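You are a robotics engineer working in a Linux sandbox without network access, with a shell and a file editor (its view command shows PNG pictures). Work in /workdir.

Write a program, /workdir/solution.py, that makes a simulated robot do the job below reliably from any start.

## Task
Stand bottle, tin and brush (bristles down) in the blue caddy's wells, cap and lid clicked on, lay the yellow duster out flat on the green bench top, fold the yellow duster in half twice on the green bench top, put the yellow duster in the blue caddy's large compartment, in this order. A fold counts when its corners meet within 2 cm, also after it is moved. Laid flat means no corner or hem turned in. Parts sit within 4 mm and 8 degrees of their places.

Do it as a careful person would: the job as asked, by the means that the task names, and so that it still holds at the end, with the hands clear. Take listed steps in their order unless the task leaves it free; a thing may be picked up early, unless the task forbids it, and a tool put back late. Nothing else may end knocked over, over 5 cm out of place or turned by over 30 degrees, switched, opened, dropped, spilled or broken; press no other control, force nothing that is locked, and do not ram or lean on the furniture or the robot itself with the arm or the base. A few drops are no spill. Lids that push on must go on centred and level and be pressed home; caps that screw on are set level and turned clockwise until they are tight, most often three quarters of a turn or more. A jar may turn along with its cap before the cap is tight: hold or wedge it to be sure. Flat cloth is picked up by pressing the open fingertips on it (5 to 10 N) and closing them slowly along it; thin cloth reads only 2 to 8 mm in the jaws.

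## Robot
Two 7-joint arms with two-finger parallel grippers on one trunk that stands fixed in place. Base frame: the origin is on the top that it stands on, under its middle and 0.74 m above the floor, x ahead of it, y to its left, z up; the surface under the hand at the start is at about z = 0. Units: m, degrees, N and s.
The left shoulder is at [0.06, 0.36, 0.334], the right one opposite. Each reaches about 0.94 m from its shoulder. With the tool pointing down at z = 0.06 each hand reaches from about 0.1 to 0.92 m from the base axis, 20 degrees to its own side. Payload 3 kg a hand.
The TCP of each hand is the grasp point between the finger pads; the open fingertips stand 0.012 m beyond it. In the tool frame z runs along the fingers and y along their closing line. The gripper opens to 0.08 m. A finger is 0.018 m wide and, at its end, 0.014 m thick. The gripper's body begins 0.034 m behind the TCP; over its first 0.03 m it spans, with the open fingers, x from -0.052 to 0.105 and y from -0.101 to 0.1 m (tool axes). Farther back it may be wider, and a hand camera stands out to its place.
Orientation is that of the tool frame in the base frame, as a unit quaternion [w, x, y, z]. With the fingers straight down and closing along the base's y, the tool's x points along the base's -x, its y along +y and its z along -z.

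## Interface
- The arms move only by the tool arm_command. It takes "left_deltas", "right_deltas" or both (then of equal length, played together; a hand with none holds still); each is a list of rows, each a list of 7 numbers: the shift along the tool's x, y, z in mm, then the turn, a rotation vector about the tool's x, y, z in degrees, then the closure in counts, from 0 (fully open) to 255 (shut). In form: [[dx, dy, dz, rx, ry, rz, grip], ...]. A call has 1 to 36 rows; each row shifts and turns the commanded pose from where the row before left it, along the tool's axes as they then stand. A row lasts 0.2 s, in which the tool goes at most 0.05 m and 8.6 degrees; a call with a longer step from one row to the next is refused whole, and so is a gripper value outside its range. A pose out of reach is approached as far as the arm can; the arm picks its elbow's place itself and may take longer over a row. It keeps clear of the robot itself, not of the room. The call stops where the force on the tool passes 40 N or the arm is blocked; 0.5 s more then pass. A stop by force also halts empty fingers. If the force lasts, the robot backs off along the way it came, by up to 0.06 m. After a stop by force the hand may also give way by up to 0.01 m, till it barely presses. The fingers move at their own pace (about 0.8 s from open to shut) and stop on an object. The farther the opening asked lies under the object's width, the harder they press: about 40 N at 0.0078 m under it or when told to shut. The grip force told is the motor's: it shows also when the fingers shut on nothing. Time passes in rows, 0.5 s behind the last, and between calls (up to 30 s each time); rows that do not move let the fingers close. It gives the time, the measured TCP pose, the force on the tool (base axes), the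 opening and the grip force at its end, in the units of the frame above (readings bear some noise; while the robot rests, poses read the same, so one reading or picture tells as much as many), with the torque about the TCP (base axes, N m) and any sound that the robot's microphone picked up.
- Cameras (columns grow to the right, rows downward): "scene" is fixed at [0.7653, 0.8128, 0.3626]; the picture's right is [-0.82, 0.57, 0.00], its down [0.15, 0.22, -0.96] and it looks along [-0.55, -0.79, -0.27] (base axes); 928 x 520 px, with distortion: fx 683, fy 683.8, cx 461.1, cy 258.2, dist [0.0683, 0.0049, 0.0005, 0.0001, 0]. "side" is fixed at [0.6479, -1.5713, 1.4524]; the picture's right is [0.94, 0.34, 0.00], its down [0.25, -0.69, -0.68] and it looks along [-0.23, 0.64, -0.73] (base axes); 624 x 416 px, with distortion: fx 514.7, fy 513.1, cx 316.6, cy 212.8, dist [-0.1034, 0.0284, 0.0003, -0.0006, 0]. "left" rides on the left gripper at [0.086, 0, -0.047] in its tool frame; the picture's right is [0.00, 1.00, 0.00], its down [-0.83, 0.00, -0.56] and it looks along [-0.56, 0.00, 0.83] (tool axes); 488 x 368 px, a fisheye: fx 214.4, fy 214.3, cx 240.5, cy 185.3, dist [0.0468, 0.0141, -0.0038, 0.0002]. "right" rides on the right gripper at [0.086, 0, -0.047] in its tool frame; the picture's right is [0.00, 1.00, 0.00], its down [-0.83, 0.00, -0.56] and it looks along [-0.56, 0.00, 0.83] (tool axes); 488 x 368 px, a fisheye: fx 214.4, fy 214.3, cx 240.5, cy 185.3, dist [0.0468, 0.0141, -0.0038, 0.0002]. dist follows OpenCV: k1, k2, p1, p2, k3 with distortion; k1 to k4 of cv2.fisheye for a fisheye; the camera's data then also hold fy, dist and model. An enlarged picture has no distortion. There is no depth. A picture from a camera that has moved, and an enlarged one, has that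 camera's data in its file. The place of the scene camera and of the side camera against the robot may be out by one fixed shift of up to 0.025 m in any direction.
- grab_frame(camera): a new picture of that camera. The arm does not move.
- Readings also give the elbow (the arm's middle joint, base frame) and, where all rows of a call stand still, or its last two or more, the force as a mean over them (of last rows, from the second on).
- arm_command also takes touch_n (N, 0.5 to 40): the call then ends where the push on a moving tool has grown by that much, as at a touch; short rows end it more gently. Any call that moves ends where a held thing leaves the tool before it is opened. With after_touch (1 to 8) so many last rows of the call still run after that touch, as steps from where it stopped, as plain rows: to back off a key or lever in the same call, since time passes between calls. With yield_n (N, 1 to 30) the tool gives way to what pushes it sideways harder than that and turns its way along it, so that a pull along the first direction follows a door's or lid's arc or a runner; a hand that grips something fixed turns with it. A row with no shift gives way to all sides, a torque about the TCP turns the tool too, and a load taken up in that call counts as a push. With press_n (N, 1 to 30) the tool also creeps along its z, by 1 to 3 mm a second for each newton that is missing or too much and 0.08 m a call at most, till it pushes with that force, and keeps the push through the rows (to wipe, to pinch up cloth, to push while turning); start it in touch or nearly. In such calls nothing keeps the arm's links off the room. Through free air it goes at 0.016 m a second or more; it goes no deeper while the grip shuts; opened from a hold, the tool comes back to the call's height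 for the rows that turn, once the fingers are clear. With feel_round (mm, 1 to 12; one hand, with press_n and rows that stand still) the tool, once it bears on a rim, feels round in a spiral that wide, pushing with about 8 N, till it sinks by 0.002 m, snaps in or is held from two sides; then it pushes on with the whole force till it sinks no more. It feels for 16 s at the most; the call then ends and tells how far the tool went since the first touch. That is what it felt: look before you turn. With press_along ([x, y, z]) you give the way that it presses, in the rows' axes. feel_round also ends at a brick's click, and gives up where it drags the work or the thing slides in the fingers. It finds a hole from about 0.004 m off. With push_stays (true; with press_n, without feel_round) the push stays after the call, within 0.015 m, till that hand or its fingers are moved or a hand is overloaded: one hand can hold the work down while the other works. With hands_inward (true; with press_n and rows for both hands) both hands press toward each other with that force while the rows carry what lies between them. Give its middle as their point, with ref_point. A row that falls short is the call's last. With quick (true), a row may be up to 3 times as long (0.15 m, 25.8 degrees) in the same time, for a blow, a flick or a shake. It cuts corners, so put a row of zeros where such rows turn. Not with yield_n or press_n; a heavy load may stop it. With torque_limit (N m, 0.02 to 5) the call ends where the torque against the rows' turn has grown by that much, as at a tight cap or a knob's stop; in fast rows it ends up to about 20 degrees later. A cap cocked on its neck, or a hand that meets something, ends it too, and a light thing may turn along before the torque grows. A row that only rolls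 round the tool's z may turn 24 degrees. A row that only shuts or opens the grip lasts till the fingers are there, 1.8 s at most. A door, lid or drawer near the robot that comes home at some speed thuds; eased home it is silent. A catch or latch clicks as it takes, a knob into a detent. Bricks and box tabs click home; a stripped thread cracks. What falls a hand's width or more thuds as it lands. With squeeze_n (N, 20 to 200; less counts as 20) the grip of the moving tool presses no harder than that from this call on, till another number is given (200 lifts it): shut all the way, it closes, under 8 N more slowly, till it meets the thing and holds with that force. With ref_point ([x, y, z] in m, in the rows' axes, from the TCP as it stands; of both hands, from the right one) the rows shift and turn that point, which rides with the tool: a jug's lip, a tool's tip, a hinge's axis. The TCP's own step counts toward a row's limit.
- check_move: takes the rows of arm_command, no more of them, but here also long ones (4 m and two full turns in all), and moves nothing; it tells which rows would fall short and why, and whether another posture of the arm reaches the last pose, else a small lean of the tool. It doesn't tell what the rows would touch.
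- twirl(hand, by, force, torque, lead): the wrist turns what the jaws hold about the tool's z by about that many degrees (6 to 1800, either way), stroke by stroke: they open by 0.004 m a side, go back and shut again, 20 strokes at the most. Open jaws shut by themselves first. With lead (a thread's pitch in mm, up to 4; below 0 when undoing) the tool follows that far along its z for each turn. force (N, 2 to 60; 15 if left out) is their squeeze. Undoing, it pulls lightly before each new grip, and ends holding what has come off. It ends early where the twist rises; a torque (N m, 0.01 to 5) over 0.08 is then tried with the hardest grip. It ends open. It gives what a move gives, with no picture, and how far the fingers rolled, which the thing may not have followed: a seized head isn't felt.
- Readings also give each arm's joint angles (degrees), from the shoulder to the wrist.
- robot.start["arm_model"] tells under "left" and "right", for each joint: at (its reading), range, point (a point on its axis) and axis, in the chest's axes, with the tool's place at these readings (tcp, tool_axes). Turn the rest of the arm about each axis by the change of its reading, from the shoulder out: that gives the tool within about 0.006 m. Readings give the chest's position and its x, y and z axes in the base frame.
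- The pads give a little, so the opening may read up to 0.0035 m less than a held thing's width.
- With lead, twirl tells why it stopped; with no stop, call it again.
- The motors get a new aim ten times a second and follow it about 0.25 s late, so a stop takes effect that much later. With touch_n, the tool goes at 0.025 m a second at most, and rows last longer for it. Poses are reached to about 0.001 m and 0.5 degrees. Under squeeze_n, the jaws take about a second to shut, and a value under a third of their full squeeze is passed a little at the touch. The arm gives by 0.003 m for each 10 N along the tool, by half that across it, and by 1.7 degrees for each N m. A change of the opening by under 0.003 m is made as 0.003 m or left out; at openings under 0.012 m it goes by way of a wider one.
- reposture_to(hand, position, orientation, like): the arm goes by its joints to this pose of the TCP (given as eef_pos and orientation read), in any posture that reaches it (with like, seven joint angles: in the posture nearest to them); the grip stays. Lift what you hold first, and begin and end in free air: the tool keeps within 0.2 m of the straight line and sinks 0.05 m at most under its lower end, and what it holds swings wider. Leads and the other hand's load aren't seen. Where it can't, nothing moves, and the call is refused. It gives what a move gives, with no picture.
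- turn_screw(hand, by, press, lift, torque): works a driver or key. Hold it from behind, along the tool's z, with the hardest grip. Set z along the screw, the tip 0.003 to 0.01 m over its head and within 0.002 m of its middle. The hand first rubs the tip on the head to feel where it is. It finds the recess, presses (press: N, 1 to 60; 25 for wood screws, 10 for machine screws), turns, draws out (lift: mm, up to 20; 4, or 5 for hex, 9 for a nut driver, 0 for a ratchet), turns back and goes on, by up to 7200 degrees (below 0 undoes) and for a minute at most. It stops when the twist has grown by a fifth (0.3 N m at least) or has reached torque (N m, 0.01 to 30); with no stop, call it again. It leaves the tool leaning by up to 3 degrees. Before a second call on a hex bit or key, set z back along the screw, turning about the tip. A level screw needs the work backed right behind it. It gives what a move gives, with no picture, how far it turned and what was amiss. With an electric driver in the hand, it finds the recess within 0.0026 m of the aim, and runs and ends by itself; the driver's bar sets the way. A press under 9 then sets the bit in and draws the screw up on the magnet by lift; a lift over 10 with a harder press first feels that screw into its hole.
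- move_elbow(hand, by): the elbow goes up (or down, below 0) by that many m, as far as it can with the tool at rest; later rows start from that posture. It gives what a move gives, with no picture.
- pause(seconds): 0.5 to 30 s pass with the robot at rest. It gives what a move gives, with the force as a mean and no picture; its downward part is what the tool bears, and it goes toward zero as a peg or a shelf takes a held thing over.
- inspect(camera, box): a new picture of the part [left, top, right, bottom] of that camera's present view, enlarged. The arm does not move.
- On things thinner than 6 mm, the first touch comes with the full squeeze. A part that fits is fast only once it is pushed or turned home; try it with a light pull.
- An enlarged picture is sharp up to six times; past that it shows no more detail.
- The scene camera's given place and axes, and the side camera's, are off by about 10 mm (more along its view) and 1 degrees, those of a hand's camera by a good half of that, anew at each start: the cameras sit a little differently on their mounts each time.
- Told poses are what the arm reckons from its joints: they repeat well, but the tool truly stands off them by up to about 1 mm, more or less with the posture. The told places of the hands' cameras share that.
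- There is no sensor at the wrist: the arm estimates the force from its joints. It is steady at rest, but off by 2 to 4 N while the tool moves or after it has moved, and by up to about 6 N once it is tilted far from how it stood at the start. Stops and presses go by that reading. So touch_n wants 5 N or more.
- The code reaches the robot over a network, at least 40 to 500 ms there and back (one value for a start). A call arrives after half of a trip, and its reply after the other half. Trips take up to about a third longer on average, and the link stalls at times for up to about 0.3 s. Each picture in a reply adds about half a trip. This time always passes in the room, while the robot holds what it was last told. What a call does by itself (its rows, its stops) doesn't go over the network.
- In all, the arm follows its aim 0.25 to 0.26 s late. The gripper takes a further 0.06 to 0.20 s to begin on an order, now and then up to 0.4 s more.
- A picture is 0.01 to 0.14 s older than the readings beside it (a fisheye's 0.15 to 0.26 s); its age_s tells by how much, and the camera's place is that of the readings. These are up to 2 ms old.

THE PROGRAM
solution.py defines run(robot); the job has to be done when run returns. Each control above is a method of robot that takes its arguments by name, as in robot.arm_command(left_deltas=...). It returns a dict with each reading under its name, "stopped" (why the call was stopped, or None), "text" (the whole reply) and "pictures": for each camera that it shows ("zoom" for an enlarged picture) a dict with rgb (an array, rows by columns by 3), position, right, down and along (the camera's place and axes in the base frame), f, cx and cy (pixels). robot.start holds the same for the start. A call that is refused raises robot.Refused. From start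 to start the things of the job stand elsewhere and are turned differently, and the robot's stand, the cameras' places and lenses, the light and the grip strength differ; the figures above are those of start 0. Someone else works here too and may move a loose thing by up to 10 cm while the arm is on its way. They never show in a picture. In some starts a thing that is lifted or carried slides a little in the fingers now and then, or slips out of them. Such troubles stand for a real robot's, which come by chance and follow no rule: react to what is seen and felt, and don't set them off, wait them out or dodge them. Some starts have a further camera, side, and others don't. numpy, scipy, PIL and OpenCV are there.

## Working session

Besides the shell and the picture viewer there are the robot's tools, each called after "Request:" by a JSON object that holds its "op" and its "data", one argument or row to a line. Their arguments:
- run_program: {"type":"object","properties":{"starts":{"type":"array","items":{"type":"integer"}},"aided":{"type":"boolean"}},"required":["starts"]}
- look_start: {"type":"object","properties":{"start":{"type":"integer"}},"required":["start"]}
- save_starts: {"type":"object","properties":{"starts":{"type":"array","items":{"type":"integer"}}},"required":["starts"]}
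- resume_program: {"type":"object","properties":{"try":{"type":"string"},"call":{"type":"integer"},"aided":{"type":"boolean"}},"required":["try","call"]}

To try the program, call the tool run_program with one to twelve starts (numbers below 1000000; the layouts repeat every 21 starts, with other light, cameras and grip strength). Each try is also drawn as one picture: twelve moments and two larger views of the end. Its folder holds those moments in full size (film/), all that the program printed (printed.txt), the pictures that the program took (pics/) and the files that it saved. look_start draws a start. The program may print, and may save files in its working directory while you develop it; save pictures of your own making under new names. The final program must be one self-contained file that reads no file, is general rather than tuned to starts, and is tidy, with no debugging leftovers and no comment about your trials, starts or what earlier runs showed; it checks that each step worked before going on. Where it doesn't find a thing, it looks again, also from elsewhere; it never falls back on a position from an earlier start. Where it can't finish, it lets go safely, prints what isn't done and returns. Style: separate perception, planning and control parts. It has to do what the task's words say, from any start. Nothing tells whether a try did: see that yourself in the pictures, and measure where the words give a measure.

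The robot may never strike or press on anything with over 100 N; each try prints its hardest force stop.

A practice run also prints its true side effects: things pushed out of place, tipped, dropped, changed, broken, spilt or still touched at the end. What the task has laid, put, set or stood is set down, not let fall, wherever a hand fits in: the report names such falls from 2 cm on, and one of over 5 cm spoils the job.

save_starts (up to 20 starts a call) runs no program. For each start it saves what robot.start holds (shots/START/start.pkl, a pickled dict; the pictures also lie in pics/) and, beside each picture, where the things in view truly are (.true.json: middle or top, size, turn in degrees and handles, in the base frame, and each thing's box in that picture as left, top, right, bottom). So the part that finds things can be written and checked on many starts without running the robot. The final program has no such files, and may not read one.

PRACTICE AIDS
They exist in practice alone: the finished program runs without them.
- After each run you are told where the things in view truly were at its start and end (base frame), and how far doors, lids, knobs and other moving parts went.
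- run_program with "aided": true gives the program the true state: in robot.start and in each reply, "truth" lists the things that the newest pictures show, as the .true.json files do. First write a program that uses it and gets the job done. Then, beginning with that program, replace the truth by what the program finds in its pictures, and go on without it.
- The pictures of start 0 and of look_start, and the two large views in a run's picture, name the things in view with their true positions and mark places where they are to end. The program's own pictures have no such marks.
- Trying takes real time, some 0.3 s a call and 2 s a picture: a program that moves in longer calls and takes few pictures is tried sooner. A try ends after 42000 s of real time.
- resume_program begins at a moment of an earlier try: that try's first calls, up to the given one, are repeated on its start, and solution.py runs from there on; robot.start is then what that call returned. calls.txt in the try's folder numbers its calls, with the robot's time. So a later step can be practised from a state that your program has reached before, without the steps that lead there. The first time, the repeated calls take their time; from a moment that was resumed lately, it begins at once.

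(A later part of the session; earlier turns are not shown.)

```bash
cd /workdir; for k in 0 3; do cut -c1-200 runs/026_start$k/log.txt | grep -v "T duster" | grep -v inspect; done
```

```text
      T bottle [-0.0841  0.1421  0.051 ] yaw 134.0 tilt 0
      T cap [-0.0127  0.1513  0.02  ] yaw 134.0 tilt 0
      T tin [-0.0474  0.227   0.025 ] yaw 134.0 tilt 0
      T lid [-0.0467  0.3069  0.014 ] yaw 134.0 tilt 0
      T brush [-0.046   0.3726  0.025 ] yaw 134.0 tilt 0
      T caddy [0.6201 0.2397 0.013 ] yaw 135.0 tilt 0
  #1 t3.2 w14 swing l [-0.1255  0.7499  0.2926] [-0.1  5.2  0. ] F [-1. -1.  1.] gap 0.08 gf 0 q [ 44 -37 -70 135 -42  69 -47]
  #2 t5.1 w23 r [0.3901 0.2634 0.3464] [99.9 20.  -0.3] F [-4. -1.  1.] gap 0.08 gf 0 q [-16   0  53 114  -6  85 -17]
  #3 grab_frame
(0.6220, 0.2440, 0.0000, 0.0000, 0.0000, 0.0000)
  #4 t8.2 w38 r [0.6339 0.1409 0.1504] [ 0.1 -7.9 -0.2] F [-2.  1. -1.] gap 0.08 gf 0 q [-32   8  32 143 -22  26  64]
  #5 grab_frame
  #7 t11.1 w53 r [0.6344 0.141  0.15  ] [90.2 -7.9  0.3] F [-2. -1.  1.] gap 0.08 gf 0 q [-59  12  57 144 -11  24 -38]
  #8 grab_frame
  #10 t14.1 w67 r [0.6333 0.1409 0.1501] [180.   -8.1   0. ] F [-3. -0. -2.] gap 0.08 gf 0 q [ -71   29   70  134  -31   46 -114]
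  #11 grab_frame
[ 0.0027 -0.001   0.0008 -0.0015  0.003   0.0088] (0.6205, 0.2408, 0.0000, -0.2563, 0.0000, 0.0000) 0.00020943614886017738
  #13 t18.2 w86 swing r [0.0699 0.1999 0.1697] [175.1 -14.9  -0.2] F [-2.  0.  1.] gap 0.08 gf 0 q [  1   3  72 147  23  26 -78]
  #15 t21.4 w103 r [-0.0841  0.1426  0.1389] [175.2 -15.1   0.2] F [-2.  0.  0.] gap 0.064 gf 0 q [ 30  23  56 140 -26  18 -24]
seen bottle ((-0.0809, 0.1402, 0.0080, 0.0000, 0.0000, 0.0000), 0.0021) [ 3.2888 -1.9516]
  #17 t25.1 w124 r [-0.0807  0.1423  0.0783] [174.8 -15.1   0.2] F [-3.  2. -3.] gap 0.0325 gf 40 q [ 44  29  39 138 -36  10 -17]
      T bottle [-0.0834  0.1428  0.066 ] yaw 135.0 tilt 0
in hand bottle [ -2.7577   0.495  -12.3   ]
  #19 t30.5 w164 r [0.6936 0.1384 0.1089] [175.1 -14.9  -0.4] F [-5.  1. -1.] gap 0.0325 gf 40 q [ -68   46   63  121  -39   55 -111]
      T bottle [0.6908 0.1379 0.097 ] yaw 135.0 tilt 0
      T bottle [0.6908 0.1379 0.096 ] yaw 135.0 tilt 0
refined (0.6208, 0.2411, 0.0003, -0.1766, 0.0000, 0.0000)
in hand bottle [ -2.7577  -0.495  -12.9   ]
  #21 t31.9 w176 r [0.6994 0.1368 0.089 ] [174.8 -15.1   0.2] F [-4. -0. -3.] gap 0.0325 gf 40 q [ -66   48   61  120  -40   53 -111]
      T bottle [0.6965 0.1365 0.077 ] yaw 135.0 tilt 0
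  #22 t33.3 w185 r [0.7005 0.137  0.0811] [174.8 -15.1   0.2] F [-3. -1.  0.] gap 0.0325 gf 40 q [ -65   49   60  120  -41   52 -111]
     STOP stopped in row 3 (right hand): the force on the tool changed by as much as was asked; the commanded 
      T bottle [0.6972 0.1372 0.069 ] yaw 135.0 tilt 0
offset 0.003 foot 0.0252
  #24 t34.7 w196 r [0.7002 0.1366 0.0889] [174.8 -15.1   0.2] F [-2.  0. -2.] gap 0.0325 gf 40 q [ -66   48   60  120  -40   53 -111]
      T bottle [0.6972 0.1372 0.077 ] yaw 135.0 tilt 0
  #25 t35.6 w202 r [0.6989 0.1373 0.0884] [175.3 -15.    0.1] F [-1.  0. -1.] gap 0.0325 gf 40 q [ -66   48   60  120  -40   53 -111]
      T bottle [0.6958 0.1372 0.077 ] yaw 135.0 tilt 0
  #26 t38.1 w220 r [0.6998 0.137  0.0591] [175.2 -15.   -0.2] F [-3. -1.  1.] gap 0.0325 gf 40 q [ -63   51   56  119  -42   51 -111]
     STOP stopped in row 7 (right hand): the force on the tool changed by as much as was asked; the commanded 
      T bottle [0.6972 0.1372 0.047 ] yaw 135.0 tilt 0
      T caddy [0.6215 0.2397 0.013 ] yaw 135.0 tilt 0
offset 0.002 foot 0.0032
  #28 t40.4 w229 r [0.6993 0.1372 0.1598] [175.2 -14.9  -0.3] F [-2. -1. -1.] gap 0.0454 gf 0 q [ -71   41   69  120  -33   59 -114]
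      T bottle [0.6965 0.1365 0.047 ] yaw 135.0 tilt 0
refined (0.6218, 0.2407, -0.0002, 0.1804, 0.0000, 0.0000)
  #30 t43.8 w239 swing r [0.0704 0.1998 0.1702] [175.1 -14.9  -0.1] F [-1.  2. -2.] gap 0.0454 gf 0 q [  1   3  72 147  24  26 -79]
  #31 t45.4 w243 r [-0.0134  0.1517  0.0756] [175.  -15.    0.3] F [-2. -2. -0.] gap 0.0555 gf 0 q [ 43  22  36 147 -10   6 -45]
seen cap ((-0.0161, 0.1522, 0.0080, 0.0000, 0.0000, 0.0000), 0.0007) [-3.4185  0.915 ]
  #33 t48.5 w254 r [-0.0099  0.1513  0.0395] [175.  -15.   -0.3] F [-4. -2.  1.] gap 0.0253 gf 40 q [ 49  28  28 146 -13   1 -44]
      T cap [-0.012  0.152  0.035] yaw 134.0 tilt 0
in hand cap [-2.1213  0.7071 -4.5   ]
  #35 t53.7 w275 r [0.6945 0.1362 0.1294] [174.9 -15.1   0.2] F [-2.  1. -1.] gap 0.0253 gf 40 q [ -61   34   56  123  -22   51 -121]
      T cap [0.6923 0.1365 0.125 ] yaw 134.0 tilt 0
refined None
in hand cap [-2.2627  0.2828 -4.4   ]
  #37 t55.1 w283 r [0.6987 0.1364 0.1094] [174.9 -15.2   0.2] F [-3.  2. -0.] gap 0.0253 gf 40 q [ -59   36   53  122  -24   49 -121]
      T cap [0.6965 0.1365 0.105 ] yaw 134.0 tilt 0
  #38 t57.1 w290 r [0.6995 0.1376 0.0895] [174.8 -15.   -0.2] F [-1. -2.  0.] gap 0.0253 gf 40 q [ -56   38   50  121  -26   48 -120]
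     STOP stopped in row 6 (right hand): the force on the tool changed by as much as was asked; the commanded 
      T bottle [0.6972 0.1372 0.047 ] yaw 135.0 tilt 0
      T cap [0.6965 0.1379 0.085 ] yaw 134.0 tilt 0
offset 0.003 foot 0.0736
  #39 t58.6 w297 r [0.7004 0.1381 0.0892] [175.3 -15.   -0.1] F [-4. -1. 13.] gap 0.0253 gf 40 q [ -56   39   50  121  -26   48 -120]
      T cap [0.6979 0.1379 0.085 ] yaw 135.0 tilt 0
pressed foot 0.0733
  #41 t60.0 w305 r [0.6995 0.1376 0.1035] [175.4 -15.1  -0.3] F [-2.  1.  1.] gap 0.0253 gf 40 q [ -58   37   52  121  -25   49 -120]
      T cap [0.6965 0.1379 0.099 ] yaw 135.0 tilt 1
  #42 t60.9 w310 r [0.6977 0.136  0.1097] [174.7 -15.   -0.2] F [-2. -1.  1.] gap 0.0253 gf 40 q [ -58   36   53  122  -24   50 -120]
      T cap [0.6958 0.1358 0.105 ] yaw 134.0 tilt 1
  #43 t63.0 w319 r [0.699  0.138  0.0898] [174.8 -15.   -0.2] F [-0.  1.  1.] gap 0.0253 gf 40 q [ -56   38   50  121  -26   48 -120]
     STOP stopped in row 6 (right hand): the force on the tool changed by as much as was asked; the commanded 
      T bottle [0.6965 0.1379 0.047 ] yaw 135.0 tilt 0
      T cap [0.6965 0.1379 0.085 ] yaw 134.0 tilt 1
offset 0.002 foot 0.0739
  #44 t64.5 w327 r [0.6994 0.1384 0.0894] [174.9 -14.9   0. ] F [-3. -3. 16.] gap 0.0253 gf 39 q [ -56   38   50  121  -26   47 -120]
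      T cap [0.6972 0.1386 0.085 ] yaw 134.0 tilt 0
pressed foot 0.0735
  #46 t65.9 w339 r [0.6975 0.137  0.103 ] [174.8 -14.9   0. ] F [-3. -0. -2.] gap 0.0253 gf 40 q [ -58   36   52  122  -25   48 -120]
      T cap [0.6951 0.1365 0.099 ] yaw 134.0 tilt 0
  #47 t66.9 w345 r [0.6977 0.1367 0.1099] [175.4 -14.9  -0.1] F [-2.  0. -1.] gap 0.0253 gf 40 q [ -58   36   52  122  -24   49 -121]
      T cap [0.6951 0.1365 0.105 ] yaw 135.0 tilt 0
  #48 t68.9 w358 r [0.6979 0.1379 0.0895] [174.9 -15.   -0. ] F [-1.  1.  0.] gap 0.0253 gf 40 q [ -56   38   50  122  -26   47 -120]
     STOP stopped in row 6 (right hand): the force on the tool changed by as much as was asked; the commanded 
      T bottle [0.6958 0.1372 0.047 ] yaw 135.0 tilt 0
      T cap [0.6951 0.1379 0.085 ] yaw 134.0 tilt 0
offset 0.001 foot 0.0736
  #49 t70.4 w368 r [0.6981 0.1385 0.0896] [174.9 -14.8   0.1] F [-1. -1. 13.] gap 0.0253 gf 40 q [ -56   38   50  122  -26   47 -120]
      T cap [0.6958 0.1386 0.085 ] yaw 134.0 tilt 0
pressed foot 0.0737
  #51 t71.8 w379 r [0.6966 0.1372 0.1036] [174.9 -14.9   0. ] F [-4.  1. -4.] gap 0.0253 gf 39 q [ -58   36   52  122  -24   48 -120]
      T bottle [0.6951 0.1379 0.047 ] yaw 135.0 tilt 0
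      T cap [0.6944 0.1372 0.099 ] yaw 134.0 tilt 0
  #52 t72.8 w384 r [0.6968 0.1369 0.1103] [174.9 -14.8  -0.1] F [-2. -1. -0.] gap 0.0253 gf 40 q [ -58   36   52  122  -24   49 -121]
      T cap [0.6944 0.1372 0.105 ] yaw 134.0 tilt 0
  #53 t74.5 w395 r [0.6972 0.1373 0.0975] [174.9 -15.4   0.3] F [-2.  1.  1.] gap 0.0253 gf 40 q [ -57   37   51  122  -24   48 -121]
     STOP stopped in row 5 (right hand): the force on the tool changed by as much as was asked; the commanded 
      T bottle [0.6958 0.1372 0.047 ] yaw 135.0 tilt 0
      T cap [0.6944 0.1372 0.093 ] yaw 134.0 tilt 1
offset 0.0 foot 0.0816
  #54 t76.1 w405 r [0.6981 0.1376 0.0893] [175.  -15.3   0.4] F [-2. -0. 14.] gap 0.0253 gf 40 q [ -56   38   50  122  -25   47 -120]
      T cap [0.6951 0.1379 0.085 ] yaw 135.0 tilt 1
pressed foot 0.0734
  #56 t77.4 w415 r [0.6964 0.1377 0.104 ] [175.  -15.5   0.3] F [-3. -0. -2.] gap 0.0253 gf 40 q [ -58   36   52  122  -24   49 -121]
      T cap [0.6937 0.1379 0.099 ] yaw 135.0 tilt 1
  #57 t79.2 w423 r [0.6957 0.1375 0.1598] [175.  -15.5   0.3] F [-2. -2.  1.] gap 0.0384 gf 0 q [ -63   30   58  122  -18   54 -124]
      T cap [0.6958 0.1372 0.085 ] yaw 138.0 tilt 0
refined None
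  #59 t82.5 w436 swing r [0.0697 0.2271 0.1697] [175.1 -14.8  -0.1] F [-1.  3. -1.] gap 0.0384 gf 0 q [  6  10  63 143  10  26 -70]
  #60 t84.2 w441 r [-0.0474  0.2274  0.0875] [174.8 -14.9   0.1] F [-1.  3. -1.] gap 0.0785 gf 0 q [ 43  30  35 132 -15  16 -42]
seen tin ((-0.0519, 0.2276, 0.0080, 0.0000, 0.0000, 0.0000), 0.0001) [-4.5219  0.6135]
  #62 t87.4 w452 r [-0.0444  0.2266  0.0596] [175.2 -15.5  -0.1] F [-3.  1. -0.] gap 0.0466 gf 40 q [ 45  33  32 131 -18  12 -42]
      T tin [-0.0474  0.227   0.041 ] yaw 134.0 tilt 0
in hand tin [ -2.9698   0.4243 -18.6   ]
  #64 t95.0 w485 r [0.6314 0.1363 0.0839] [ -0.3 -15.3  -0.3] F [-3. -1. -2.] gap 0.0466 gf 40 q [ 37  20 -33 146  -9   7  61]
      T tin [0.635  0.1358 0.066 ] yaw -41.0 tilt 0
      T tin [0.6357 0.1365 0.065 ] yaw -41.0 tilt 0
refined (0.6216, 0.2408, -0.0004, 0.1692, 0.0000, 0.0000)
in hand tin [  4.2426   0.1414 -18.9   ]
  #66 t96.4 w493 r [0.631  0.1376 0.0604] [ -0.  -14.9   0.3] F [-3.  1. -1.] gap 0.0466 gf 40 q [ 34  24 -29 145  -7   5  60]
      T tin [0.635  0.1372 0.042 ] yaw -41.0 tilt 1
  #67 t98.5 w501 r [0.6311 0.1371 0.0396] [ -0.1 -14.8  -0.3] F [-2.  0.  1.] gap 0.0466 gf 40 q [ 31  27 -26 144  -6   2  59]
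     STOP stopped in row 6 (right hand): the force on the tool changed by as much as was asked; the commanded 
      T tin [0.6343 0.1365 0.021 ] yaw -41.0 tilt 0
offset 0.003 foot 0.0037
  #69 t100.8 w510 r [0.6309 0.1368 0.1597] [  0.1 -15.    0.1] F [-1.  1. -1.] gap 0.0595 gf 0 q [ 47   5 -45 147 -21  21  67]
refined (0.6221, 0.2406, -0.0003, 0.1853, 0.0000, 0.0000)
  #71 t105.2 w522 swing r [0.0698 0.3068 0.1699] [175.1 -15.1   0.1] F [-4.  1.  1.] gap 0.0595 gf 0 q [ 16  22  50 129  -6  31 -62]
  #72 t107.0 w527 r [-0.0465  0.3071  0.066 ] [174.8 -14.9  -0.2] F [-4. -0.  1.] gap 0.0796 gf 0 q [ 43  40  33 116 -20  22 -44]
seen lid ((-0.0499, 0.3076, 0.0080, 0.0000, 0.0000, 0.0000), 0.0007) [-3.1832  0.6721]
  #74 t110.1 w538 r [-0.0438  0.3064  0.039 ] [175.  -15.1   0.3] F [-2.  1. -1.] gap 0.049 gf 40 q [ 44  43  30 116 -22  19 -44]
      T lid [-0.0467  0.3069  0.03  ] yaw 134.0 tilt 0
      T brush [-0.046   0.3741  0.025 ] yaw 134.0 tilt 0
in hand lid [-2.8991  0.495  -9.    ]
  #76 t117.5 w572 r [0.6323 0.1396 0.0801] [  0.5 -15.2   0.4] F [-2. -1. -0.] gap 0.049 gf 40 q [ 37  20 -32 146  -9   8  60]
      T lid [0.6357 0.1393 0.071 ] yaw -40.0 tilt 0
refined (0.6218, 0.2406, -0.0001, 0.1842, 0.0000, 0.0000)
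in hand lid [ 3.3941 -0.2828 -9.1   ]
  #78 t118.9 w581 r [0.6319 0.1372 0.0581] [ -0.3 -15.1  -0.2] F [-2.  2. -2.] gap 0.049 gf 40 q [ 34  24 -29 145  -7   4  60]
      T lid [0.6357 0.1365 0.049 ] yaw -41.0 tilt 0
  #79 t120.4 w589 r [0.6317 0.1369 0.051 ] [ -0.3 -15.1  -0.2] F [-1. -1. -1.] gap 0.049 gf 40 q [ 33  25 -28 145  -7   3  60]
     STOP stopped in row 4 (right hand): the force on the tool changed by as much as was asked; the commanded 
      T lid [0.6357 0.1365 0.042 ] yaw -40.0 tilt 10
offset 0.003 foot 0.0354
  #80 t122.0 w600 r [0.6319 0.1375 0.0449] [ -0.3 -15.3  -0.4] F [-6. -3. 14.] gap 0.049 gf 40 q [ 32  26 -27 145  -6   2  60]
     * heard : snap
      T tin [0.635  0.1372 0.021 ] yaw -41.0 tilt 0
      T lid [0.635  0.1372 0.036 ] yaw -40.0 tilt 0
pressed foot 0.0293
  #82 t124.3 w613 r [0.6331 0.1371 0.1545] [ -0.3 -14.9  -0.2] F [-3. -0. -1.] gap 0.0619 gf 0 q [ 46   6 -44 146 -19  20  66]
      T lid [0.635  0.1372 0.037 ] yaw -40.0 tilt 0
refined (0.6225, 0.2408, -0.0000, 0.1291, 0.0000, 0.0000)
      T bottle [-0.0969  0.1181  0.051 ] yaw 131.0 tilt 0
      T cap [-0.0255  0.123   0.02  ] yaw 131.0 tilt 0
      T tin [-0.0559  0.2001  0.025 ] yaw 131.0 tilt 0
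      T lid [-0.0509  0.28    0.014 ] yaw 131.0 tilt 0
      T brush [-0.046   0.3458  0.025 ] yaw 131.0 tilt 0
      T caddy [0.6201 0.2397 0.013 ] yaw 135.0 tilt 0
  #1 t2.9 w12 swing l [-0.1253  0.7501  0.2931] [-0.1  4.9 -0.1] F [-0.  1.  2.] gap 0.0801 gf 0 q [ 44 -37 -70 135 -42  69 -47]
  #2 t4.9 w20 r [0.3894 0.262  0.3515] [99.9 20.   0.1] F [ 1. -1.  0.] gap 0.0801 gf 0 q [ 18   0  19 114  -6  86 -17]
  #3 grab_frame
(0.6070, 0.2430, 0.0000, 0.0000, 0.0000, 0.0000)
  #4 t7.9 w35 r [0.6183 0.1406 0.1494] [-0.2 -7.9  0.1] F [ 0.  0. -1.] gap 0.0801 gf 0 q [  0   5   2 145 -14  25  61]
  #5 grab_frame
  #7 t10.9 w50 r [0.6192 0.1401 0.1501] [90.3 -8.1  0.3] F [ 1. -0. -0.] gap 0.0801 gf 0 q [-11   5  13 146  10  24 -53]
  #8 grab_frame
  #10 t13.8 w63 r [0.6187 0.1399 0.15  ] [-179.7   -8.3   -0.1] F [ 0. -1. -1.] gap 0.0801 gf 0 q [ -17    8   18  138    5   40 -138]
  #11 grab_frame
[ 0.0038  0.0003 -0.021   0.0019 -0.0024 -0.0091] (0.6198, 0.2398, 0.0000, -0.1703, 0.0000, 0.0000) 0.00021190240153095676
  #13 t17.5 w79 swing r [0.07   0.2003 0.1702] [175.2 -15.   -0.1] F [ 0. -0. -0.] gap 0.0801 gf 0 q [  2   3  71 147  23  26 -79]
  #15 t21.4 w100 r [-0.0976  0.1184  0.1385] [175.  -14.9   0.2] F [ 0. -1. -1.] gap 0.0639 gf 0 q [ 24  29  63 140 -44  21  -8]
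seen bottle ((-0.0942, 0.1163, 0.0080, 0.0000, 0.0000, 0.0000), 0.0020) [ 2.704  -1.7789]
  #17 t24.7 w116 r [-0.0934  0.118   0.0776] [175. -15.   0.] F [-0. -1. -1.] gap 0.033 gf 22 q [ 38  33  46 138 -54  14  -1]
      T bottle [-0.0969  0.1181  0.066 ] yaw 131.0 tilt 0
in hand bottle [ -3.4648   0.0707 -11.6   ]
  #19 t30.1 w151 r [0.6932 0.1331 0.1077] [174.7 -15.2   0.1] F [ 0. -0. -0.] gap 0.033 gf 22 q [ -72   52   68  121  -45   58 -107]
      T bottle [0.6894 0.1336 0.096 ] yaw 131.0 tilt 0
refined (0.6203, 0.2397, -0.0001, -0.0606, 0.0000, 0.0000)
in hand bottle [ -3.7477   0.495  -11.7   ]
  #21 t31.4 w162 r [0.7016 0.1372 0.0878] [175.1 -15.    0. ] F [ 0. -0. -1.] gap 0.033 gf 22 q [ -69   54   65  119  -47   57 -107]
      T bottle [0.6979 0.1379 0.076 ] yaw 131.0 tilt 0
  #22 t33.0 w170 r [0.7008 0.1371 0.0802] [175.  -14.9  -0.1] F [ 0. -2.  0.] gap 0.033 gf 22 q [ -69   54   64  119  -48   57 -107]
     STOP stopped in row 4 (right hand): the force on the tool changed by as much as was asked; the commanded 
      T bottle [0.6979 0.1379 0.069 ] yaw 131.0 tilt 0
offset 0.003 foot 0.0255
  #24 t34.3 w180 r [0.7007 0.1374 0.0875] [175.1 -15.    0. ] F [ 0. -0. -1.] gap 0.033 gf 22 q [ -69   54   65  119  -47   57 -107]
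      T bottle [0.6979 0.1379 0.076 ] yaw 131.0 tilt 1
  #25 t35.2 w186 r [0.7006 0.1373 0.0873] [175.1 -14.9  -0.1] F [ 0. -0. -1.] gap 0.033 gf 22 q [ -69   54   65  119  -47   57 -107]
      T bottle [0.6972 0.1372 0.076 ] yaw 131.0 tilt 0
  #26 t36.7 w197 r [0.6998 0.1371 0.08  ] [175.  -14.9  -0.1] F [-0. -1.  1.] gap 0.033 gf 22 q [ -69   54   64  119  -47   56 -107]
     STOP stopped in row 3 (right hand): the force on the tool changed by as much as was asked; the commanded 
      T bottle [0.6965 0.1379 0.069 ] yaw 131.0 tilt 1
offset 0.002 foot 0.0253
  #28 t38.0 w206 r [0.7    0.137  0.0872] [175.1 -15.    0. ] F [ 0. -0. -1.] gap 0.033 gf 22 q [ -69   54   64  119  -47   57 -107]
      T bottle [0.6965 0.1379 0.076 ] yaw 131.0 tilt 1
  #29 t39.0 w211 r [0.6988 0.137  0.088 ] [174.6 -15.   -0.1] F [-0. -1. -2.] gap 0.033 gf 22 q [ -69   54   64  119  -46   57 -107]
      T bottle [0.6958 0.1372 0.077 ] yaw 131.0 tilt 1
  #30 t41.4 w223 r [0.6988 0.1372 0.0583] [175.1 -15.    0. ] F [-0. -1.  1.] gap 0.033 gf 22 q [ -67   56   61  118  -49   54 -107]
     STOP stopped in row 7 (right hand): the force on the tool changed by as much as was asked; the commanded 
      T bottle [0.6951 0.1379 0.047 ] yaw 132.0 tilt 0
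      T caddy [0.6208 0.2404 0.013 ] yaw 135.0 tilt 0
offset 0.001 foot 0.0036
  #32 t43.7 w232 r [0.699  0.1366 0.16  ] [175. -15.  -0.] F [ 0.  1. -0.] gap 0.0462 gf 0 q [ -75   48   73  120  -40   63 -109]
refined (0.6202, 0.2395, -0.0007, 0.1079, 0.0000, 0.0000)
  #34 t47.2 w241 swing r [0.0701 0.1998 0.1703] [175.  -14.9  -0.2] F [-1. -0. -0.] gap 0.0462 gf 0 q [  0   3  72 147  23  26 -78]
  #35 t49.7 w247 r [-0.0259  0.1235  0.0757] [175.3 -15.3   0.2] F [-1. -0. -0.] gap 0.0561 gf 0 q [ 44  22  37 150 -16   3 -37]
seen cap ((-0.0293, 0.1237, 0.0080, 0.0000, 0.0000, 0.0000), 0.0006) [-3.8069  0.7087]
  #37 t51.3 w254 r [-0.022   0.1231  0.0689] [174.7 -14.8   0.2] F [-0.  0. -1.] gap 0.0561 gf 0 q [ 46  22  34 150 -16   3 -36]
     * right hand out of reach, approached as far as the  : row 2 (row 2: the arm would meet the robot's body; short by 0.018 m and 0.0 degrees)
in hand cap [ -3.4648  -0.0707 -48.9   ]
  #39 t56.6 w266 r [0.6928 0.1383 0.1309] [175.  -15.2  -0.4] F [-1. -1. -0.] gap 0.0 gf 15 q [ -67   40   63  122  -31   55 -115]
refined (0.6207, 0.2400, -0.0001, 0.1344, 0.0000, 0.0000)
in hand cap [-718.2791  -15.2735 -110.9   ]
  #41 t59.6 w275 r [0.9653 0.1438 0.1643] [175.1 -14.9  -0.2] F [ 0. -0. -0.] gap 0.0 gf 15 q [ -30   76   45   27  -34   97 -142]
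     * right hand out of reach, approached as far as the  : row 7 (row 7: the arm is stretched; short by 0.043 m and 0.0 degrees)
  #42 t60.6 w278 r [0.9657 0.143  0.1646] [175.  -14.9  -0.2] F [ 1. -0. -0.] gap 0.0 gf 16 q [ -31   75   45   27  -34   97 -142]
     * right hand out of reach, approached as far as the  : row 1 (row 1: the arm is stretched; short by 0.004 m and 0.0 degrees)
offset 0.003 foot 0.0422
  #43 t62.2 w282 r [0.9657 0.143  0.1399] [175.  -15.   -0.3] F [-0. -1. -1.] gap 0.0 gf 16 q [ -32   76   45   32  -35   93 -141]
pressed foot 0.0175
  #45 t64.4 w289 r [0.9636 0.1418 0.1975] [175.  -14.8  -0.1] F [-1.  1. -1.] gap 0.0 gf 15 q [ -30   73   42   26  -30   99 -142]
     * right hand out of reach, approached as far as the  : row 2 (row 2: the arm is stretched; short by 0.02 m and 0.0 degrees)
  #46 t65.6 w292 r [0.9641 0.1414 0.1977] [175.  -14.7  -0.1] F [-0. -0. -1.] gap 0.0 gf 15 q [ -30   72   41   27  -29   98 -142]
     * right hand out of reach, approached as far as the  : row 1 (row 1: the arm is stretched; short by 0.044 m and 0.0 degrees)
  #47 t66.6 w294 r [0.9645 0.141  0.1977] [175.  -14.7  -0.1] F [ 0. -1. -1.] gap 0.0 gf 15 q [ -29   73   40   26  -29   99 -142]
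     * right hand out of reach, approached as far as the  : row 1 (row 1: the arm is stretched; short by 0.005 m and 0.0 degrees)
offset 0.002 foot 0.0753
  #48 t68.3 w298 r [0.9648 0.1417 0.1735] [175.1 -14.8  -0. ] F [-1. -1.  1.] gap 0.0 gf 15 q [ -27   78   41   19  -31  100 -144]
pressed foot 0.0511
  #50 t70.1 w305 r [0.9629 0.1397 0.216 ] [175.  -14.7  -0. ] F [ 0.  0. -1.] gap 0.0 gf 15 q [ -29   71   41   25  -30  101 -142]
  #51 t71.0 w309 r [0.9627 0.1399 0.2157] [175.  -14.7  -0. ] F [ 0.  1. -1.] gap 0.0 gf 16 q [ -29   72   41   25  -30  101 -142]
     * right hand out of reach, approached as far as the  : row 1 (row 1: the arm is stretched; short by 0.047 m and 0.0 degrees)
  #52 t72.0 w312 r [0.9626 0.1398 0.2157] [175.  -14.7  -0. ] F [-0. -0. -0.] gap 0.0 gf 15 q [ -28   72   39   23  -28  102 -143]
     * right hand out of reach, approached as far as the  : row 1 (row 1: the arm is stretched; short by 0.005 m and 0.0 degrees)
offset 0.001 foot 0.0933
  #53 t73.5 w318 r [0.9624 0.1405 0.1914] [175.  -14.8  -0.1] F [ 0. -1.  1.] gap 0.0 gf 15 q [ -26   77   39   17  -29  102 -144]
pressed foot 0.069
  #55 t75.0 w325 r [0.9625 0.1394 0.2164] [175.  -14.7  -0.1] F [-0. -1.  1.] gap 0.0 gf 15 q [ -28   72   39   22  -28  102 -143]
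  #56 t76.3 w329 r [0.9622 0.1404 0.2172] [175.1 -14.7  -0.1] F [-1. -1. -1.] gap 0.0 gf 15 q [ -28   72   39   23  -28  102 -143]
     * right hand out of reach, approached as far as the  : row 1 (row 1: the arm is stretched; short by 0.045 m and 0.0 degrees)
  #57 t77.2 w333 r [0.9631 0.1403 0.2177] [175.2 -14.4   0. ] F [-1. -1. -0.] gap 0.0 gf 15 q [ -28   71   39   24  -28  101 -143]
     * right hand out of reach, approached as far as the  : row 1 (row 1: the arm is stretched; short by 0.004 m and 0.0 degrees)
offset 0.0 foot 0.0953
  #58 t78.8 w337 r [0.9625 0.1407 0.1923] [175.1 -14.7  -0.1] F [-0. -0.  0.] gap 0.0 gf 16 q [ -25   77   38   16  -29  102 -145]
pressed foot 0.0699
  #60 t80.1 w344 r [0.9619 0.1411 0.2159] [175.1 -14.6  -0.2] F [-0. -0. -0.] gap 0.0 gf 15 q [ -28   71   38   25  -27  101 -143]
  #61 t82.2 w351 r [0.9632 0.1402 0.1608] [175.1 -14.7  -0.1] F [-0.  0. -0.] gap 0.0381 gf 0 q [ -34   69   41   40  -29   90 -140]
refined (0.6216, 0.2401, 0.0005, 0.3637, 0.0000, 0.0000)
  #63 t86.6 w368 swing r [0.0704 0.1998 0.1699] [175.  -15.1  -0.1] F [ 1.  0. -1.] gap 0.0381 gf 0 q [ -1   3  73 147  23  26 -78]
  #64 t88.4 w378 r [-0.0562  0.2     0.0862] [175.1 -14.8  -0. ] F [-0. -1. -0.] gap 0.078 gf 0 q [ 46  27  34 135 -14  14 -40]
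      T tin [-0.0898  0.152   0.025 ] yaw 132.0 tilt 0
seen tin ((-0.0965, 0.1510, 0.0080, 0.0000, 0.0000, 0.0000), 0.0010) [-6.6859 -1.0495]
  #66 t92.4 w394 r [-0.0865  0.1526  0.0589] [175.1 -15.1   0.1] F [-0.  0. -0.] gap 0.0468 gf 22 q [ 48  33  35 135 -38  10 -16]
      T tin [-0.0898  0.152   0.04  ] yaw 132.0 tilt 0
in hand tin [ -3.2527  -0.5657 -18.9   ]
  #68 t99.9 w433 r [0.6312 0.1339 0.0824] [ -0.1 -15.1  -0.1] F [ 1. -1. -2.] gap 0.0468 gf 22 q [-140  -20  145  147   -3    7   56]
      T tin [0.6343 0.1336 0.063 ] yaw -43.0 tilt 0
refined (0.6202, 0.2401, 0.0001, 0.0587, 0.0000, 0.0000)
in hand tin [  3.0406  -0.2121 -19.4   ]
  #70 t101.3 w441 r [0.6315 0.137  0.0614] [ -0.1 -14.9   0. ] F [ 0. -1. -2.] gap 0.0468 gf 22 q [-143  -24  149  145   -1    5   55]
      T tin [0.635  0.1372 0.042 ] yaw -43.0 tilt 0
  #71 t103.5 w450 r [0.6335 0.1374 0.0396] [ -0.1 -14.9   0. ] F [ 1. -1. -0.] gap 0.0468 gf 23 q [-147  -28  153  144    1    2   54]
     STOP stopped in row 6 (right hand): the force on the tool changed by as much as was asked; the commanded 
      T bottle [0.7    0.1386 0.047 ] yaw 132.0 tilt 0
      T tin [0.6364 0.1372 0.021 ] yaw -43.0 tilt 0
      T caddy [0.6237 0.2404 0.013 ] yaw 136.0 tilt 0
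offset 0.003 foot 0.0032
  #73 t105.9 w459 r [0.6321 0.1368 0.1598] [ -0.1 -14.9   0. ] F [ 1. -1. -2.] gap 0.06 gf 0 q [-124   -6  127  147  -18   20   64]
      T bottle [0.6993 0.1379 0.047 ] yaw 132.0 tilt 0
refined None
  #75 t111.1 w476 swing r [0.0702 0.2798 0.1699] [175.2 -14.8   0.2] F [-0. -0.  0.] gap 0.06 gf 0 q [ 13  18  54 134  -3  28 -63]
  #76 t112.9 w481 r [-0.0514  0.2795  0.0659] [175.  -15.2  -0.1] F [ 0. -0.  0.] gap 0.0798 gf 0 q [ 44  38  33 121 -20  19 -42]
seen lid ((-0.0533, 0.2806, 0.0080, 0.0000, 0.0000, 0.0000), 0.0006) [-2.3738  0.5459]
  #78 t115.8 w494 r [-0.048   0.2805  0.0395] [174.7 -14.8   0. ] F [-1. -0. -0.] gap 0.0486 gf 22 q [ 46  41  30 120 -22  17 -41]
      T lid [-0.0516  0.2807  0.025 ] yaw 134.0 tilt 1
      T brush [-0.0467  0.3394  0.026 ] yaw 133.0 tilt 41
in hand lid [ -3.6062   0.2121 -14.5   ]
  #80 t123.1 w524 r [0.632  0.1392 0.0774] [  0.3 -14.7   0.1] F [ 0. -0. -1.] gap 0.0486 gf 22 q [ 41  22 -34 146   2   7  52]
      T lid [0.6357 0.1393 0.062 ] yaw -40.0 tilt 0
      T brush [-0.0467  0.3267  0.019 ] yaw 133.0 tilt 90
refined (0.6176, 0.2400, 0.0001, 0.6659, 0.0000, 0.0000)
in hand lid [  3.677    0.1414 -15.4   ]
  #82 t124.5 w531 r [0.6312 0.137  0.0638] [ -0.2 -15.2   0.1] F [ 1.  0. -1.] gap 0.0486 gf 22 q [ 40  24 -33 146   3   5  52]
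      T lid [0.635  0.1372 0.049 ] yaw -41.0 tilt 0
  #83 t126.3 w538 r [0.6319 0.1376 0.0526] [  0.2 -14.9  -0.1] F [ 1. -0. -0.] gap 0.0489 gf 22 q [ 36  26 -29 145   4   4  51]
     STOP stopped in row 4 (right hand): the force on the tool changed by as much as was asked; the commanded 
      T lid [0.6357 0.1379 0.038 ] yaw -40.0 tilt 0
offset 0.003 foot 0.0307
  #84 t127.8 w545 r [0.6324 0.1377 0.0508] [ -0.2 -15.1  -0.4] F [ 1. -2. 13.] gap 0.0489 gf 22 q [ 36  26 -29 145   4   3  51]
     * heard : snap
      T tin [0.6357 0.1379 0.021 ] yaw -43.0 tilt 0
      T lid [0.6357 0.1379 0.036 ] yaw -40.0 tilt 0
pressed foot 0.0289
  #86 t130.2 w554 r [0.631  0.1384 0.1536] [  0. -15.  -0.] F [-0. -1. -1.] gap 0.0618 gf 0 q [ 60   9 -56 147 -13  19  61]
      T lid [0.6357 0.1379 0.037 ] yaw -40.0 tilt 0
refined (0.6174, 0.2396, -0.0001, 0.6087, 0.0000, 0.0000)
```

```bash
cd /workdir; ls; ls src dev runs | head -100; cat src/a_common.py
```

```text
__pycache__
dev
my
pics
runs
shots
solution.py
src
start0
summ.py
dev:
a1.py
a2.py
a3.py
a4.py
a5.py
a6.py
a7.py
build.sh
cam0.py
fit0.py
hook.py
lib0.py
lib1.py
mont.py
offline.py
oview.py
show.sh
x26.py

runs:
003_start0
004_start0
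005_start0
005_start1
005_start2
005_start3
006_start2
007_start1
007_start7
008_start1
008_start7
009_start1
009_start7
010_start1
010_start7
011_start1
012_start1
013_start1
014_start1
015_start1
016_start1
017_start1
018_start1
019_start1
020_start1
021_start1
022_start1
023_start0
023_start4
024_start0
024_start4
025_start0
025_start4
026_start0
026_start3

src:
a_common.py
b_see.py
d_control.py
"""Packs the panel-care kit into its caddy, then lays out, folds and stows the duster.

Everything is reckoned in the bench frame: the base frame turned so that u runs along the
bench and v across it.  Lengths are in metres, angles in degrees.
"""
from collections import namedtuple

import cv2
import numpy as np
from scipy.spatial.transform import Rotation


# ======================================================================================
# Geometry and the shapes of things
# ======================================================================================

def turn(axes, *angles):
    """Rotation matrix of successive turns about the moving axes."""
    return Rotation.from_euler(axes, angles if len(angles) > 1 else angles[0], degrees=True).as_matrix()


def heading(angle):
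    return np.array([np.cos(np.radians(angle)), np.sin(np.radians(angle))])


def bearing(vector):
    return float(np.degrees(np.arctan2(vector[1], vector[0])))


def wrap(angle, about=0.0, period=360.0):
    """The equivalent of an angle that is nearest to another."""
    return about + (angle - about + period / 2) % period - period / 2


def length(vector):
    return np.linalg.norm(vector, axis=-1)


def unit(vector):
    return vector / np.maximum(length(vector)[..., None], 1e-12)


def ring(radius, z, count=96):
    return np.column_stack([radius * heading(np.arange(count) * 360 / count).T, np.full(count, z)])


def corners(half_u, half_v, z):
    return np.array([[half_u, half_v, z], [-half_u, half_v, z], [-half_u, -half_v, z], [half_u, -half_v, z]])


def lathe(*profile):
    """Points of a round body, from (radius, height) pairs."""
    return np.vstack([ring(radius, z) for radius, z in profile])


UP = np.array([0.0, 0.0, 1.0])
TO_BENCH = turn('Z', 45)
BENCH = (-0.29, 0.89, -0.34, 0.44)          # u and v limits of the bench top
FINGERS_DOWN = np.diag([-1.0, 1.0, -1.0])


class Pose(namedtuple('Pose', 'u v z yaw pitch roll gap', defaults=(0.0, 0.0, 0.08))):
    """A hand's pose.  At yaw 0 its camera is on the -u side and its jaws close along v;
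    a positive pitch points the fingers toward the camera's side."""

    @property
    def point(self):
        return np.array(self[:3])

    @property
    def axes(self):
        return turn('Z', self.yaw) @ FINGERS_DOWN @ turn('YX', self.pitch, self.roll)

    def but(self, **changes):
        return self._replace(**changes)

    def shifted(self, du=0.0, dv=0.0, dz=0.0):
        return self.but(u=self.u + du, v=self.v + dv, z=self.z + dz)


class Place(namedtuple('Place', 'u v z yaw tilt roll', defaults=(0.0, 0.0, 0.0))):
    """Where a thing's own frame is: its foot's middle, and how it is turned."""

    @property
    def point(self):
        return np.array(self[:3])

    @property
    def axes(self):
        return turn('ZYX', self.yaw, self.tilt, self.roll)

    def carry(self, points):
        return self.point + np.asarray(points) @ self.axes.T


CADDY_HALF, CADDY_FLOOR, CADDY_RIM = (0.110, 0.145), 0.004, 0.026
COMPARTMENT = (0.0, 0.040)                  # middle of the large compartment, in the caddy
BOARD_TOP = 0.008

# colour: the colour that a part is known by;  patch: points of the surface of that colour
# hull: points of the whole part;  width: across the jaws;  grip: height of the grasp point
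# well: its place in the caddy;  seat: height of its foot there;  mouth: height where it enters
# host: the part that it clicks on to
Part = namedtuple('Part', 'colour patch hull width height grip well seat mouth host', defaults=(None,))

CAP_HULL = lathe((0.013, 0.0), (0.013, 0.0205), (0.009, 0.0225), (0.0, 0.023))
LID_HULL = lathe((0.025, 0.0), (0.025, 0.0118), (0.024, 0.0127))
BRUSH_BACK = np.vstack([corners(0.0335, 0.0095, 0.017), corners(0.035, 0.009, 0.019), corners(0.033, 0.011, 0.019),
                        corners(0.035, 0.009, 0.031), corners(0.033, 0.011, 0.031), corners(0.032, 0.008, 0.034)])
PARTS = {
    'bottle': Part('teal', lathe((0.0171, 0.0285), (0.0171, 0.056)),
                   lathe((0.017, 0.0), (0.017, 0.063), (0.0095, 0.079), (0.005, 0.086)),
                   0.034, 0.086, 0.055, (0.074, -0.103), CADDY_FLOOR, 0.029),
    'tin': Part('cream', ring(0.0215, 0.034), lathe((0.024, 0.0), (0.024, 0.034)),
                0.048, 0.034, 0.036, (0.012, -0.103), CADDY_FLOOR, 0.021),
    'brush': Part('wood', BRUSH_BACK, np.vstack([BRUSH_BACK, corners(0.032, 0.009, 0.0)]),
                  0.022, 0.034, 0.034, (-0.062, -0.103), CADDY_FLOOR, 0.023),
    'cap': Part('teal', CAP_HULL, CAP_HULL, 0.026, 0.023, 0.0165, (0.074, -0.103), 0.070, 0.090, 'bottle'),
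    'lid': Part('red', LID_HULL, LID_HULL, 0.050, 0.013, 0.0160, (0.012, -0.103), 0.030, 0.038, 'tin'),
}
```

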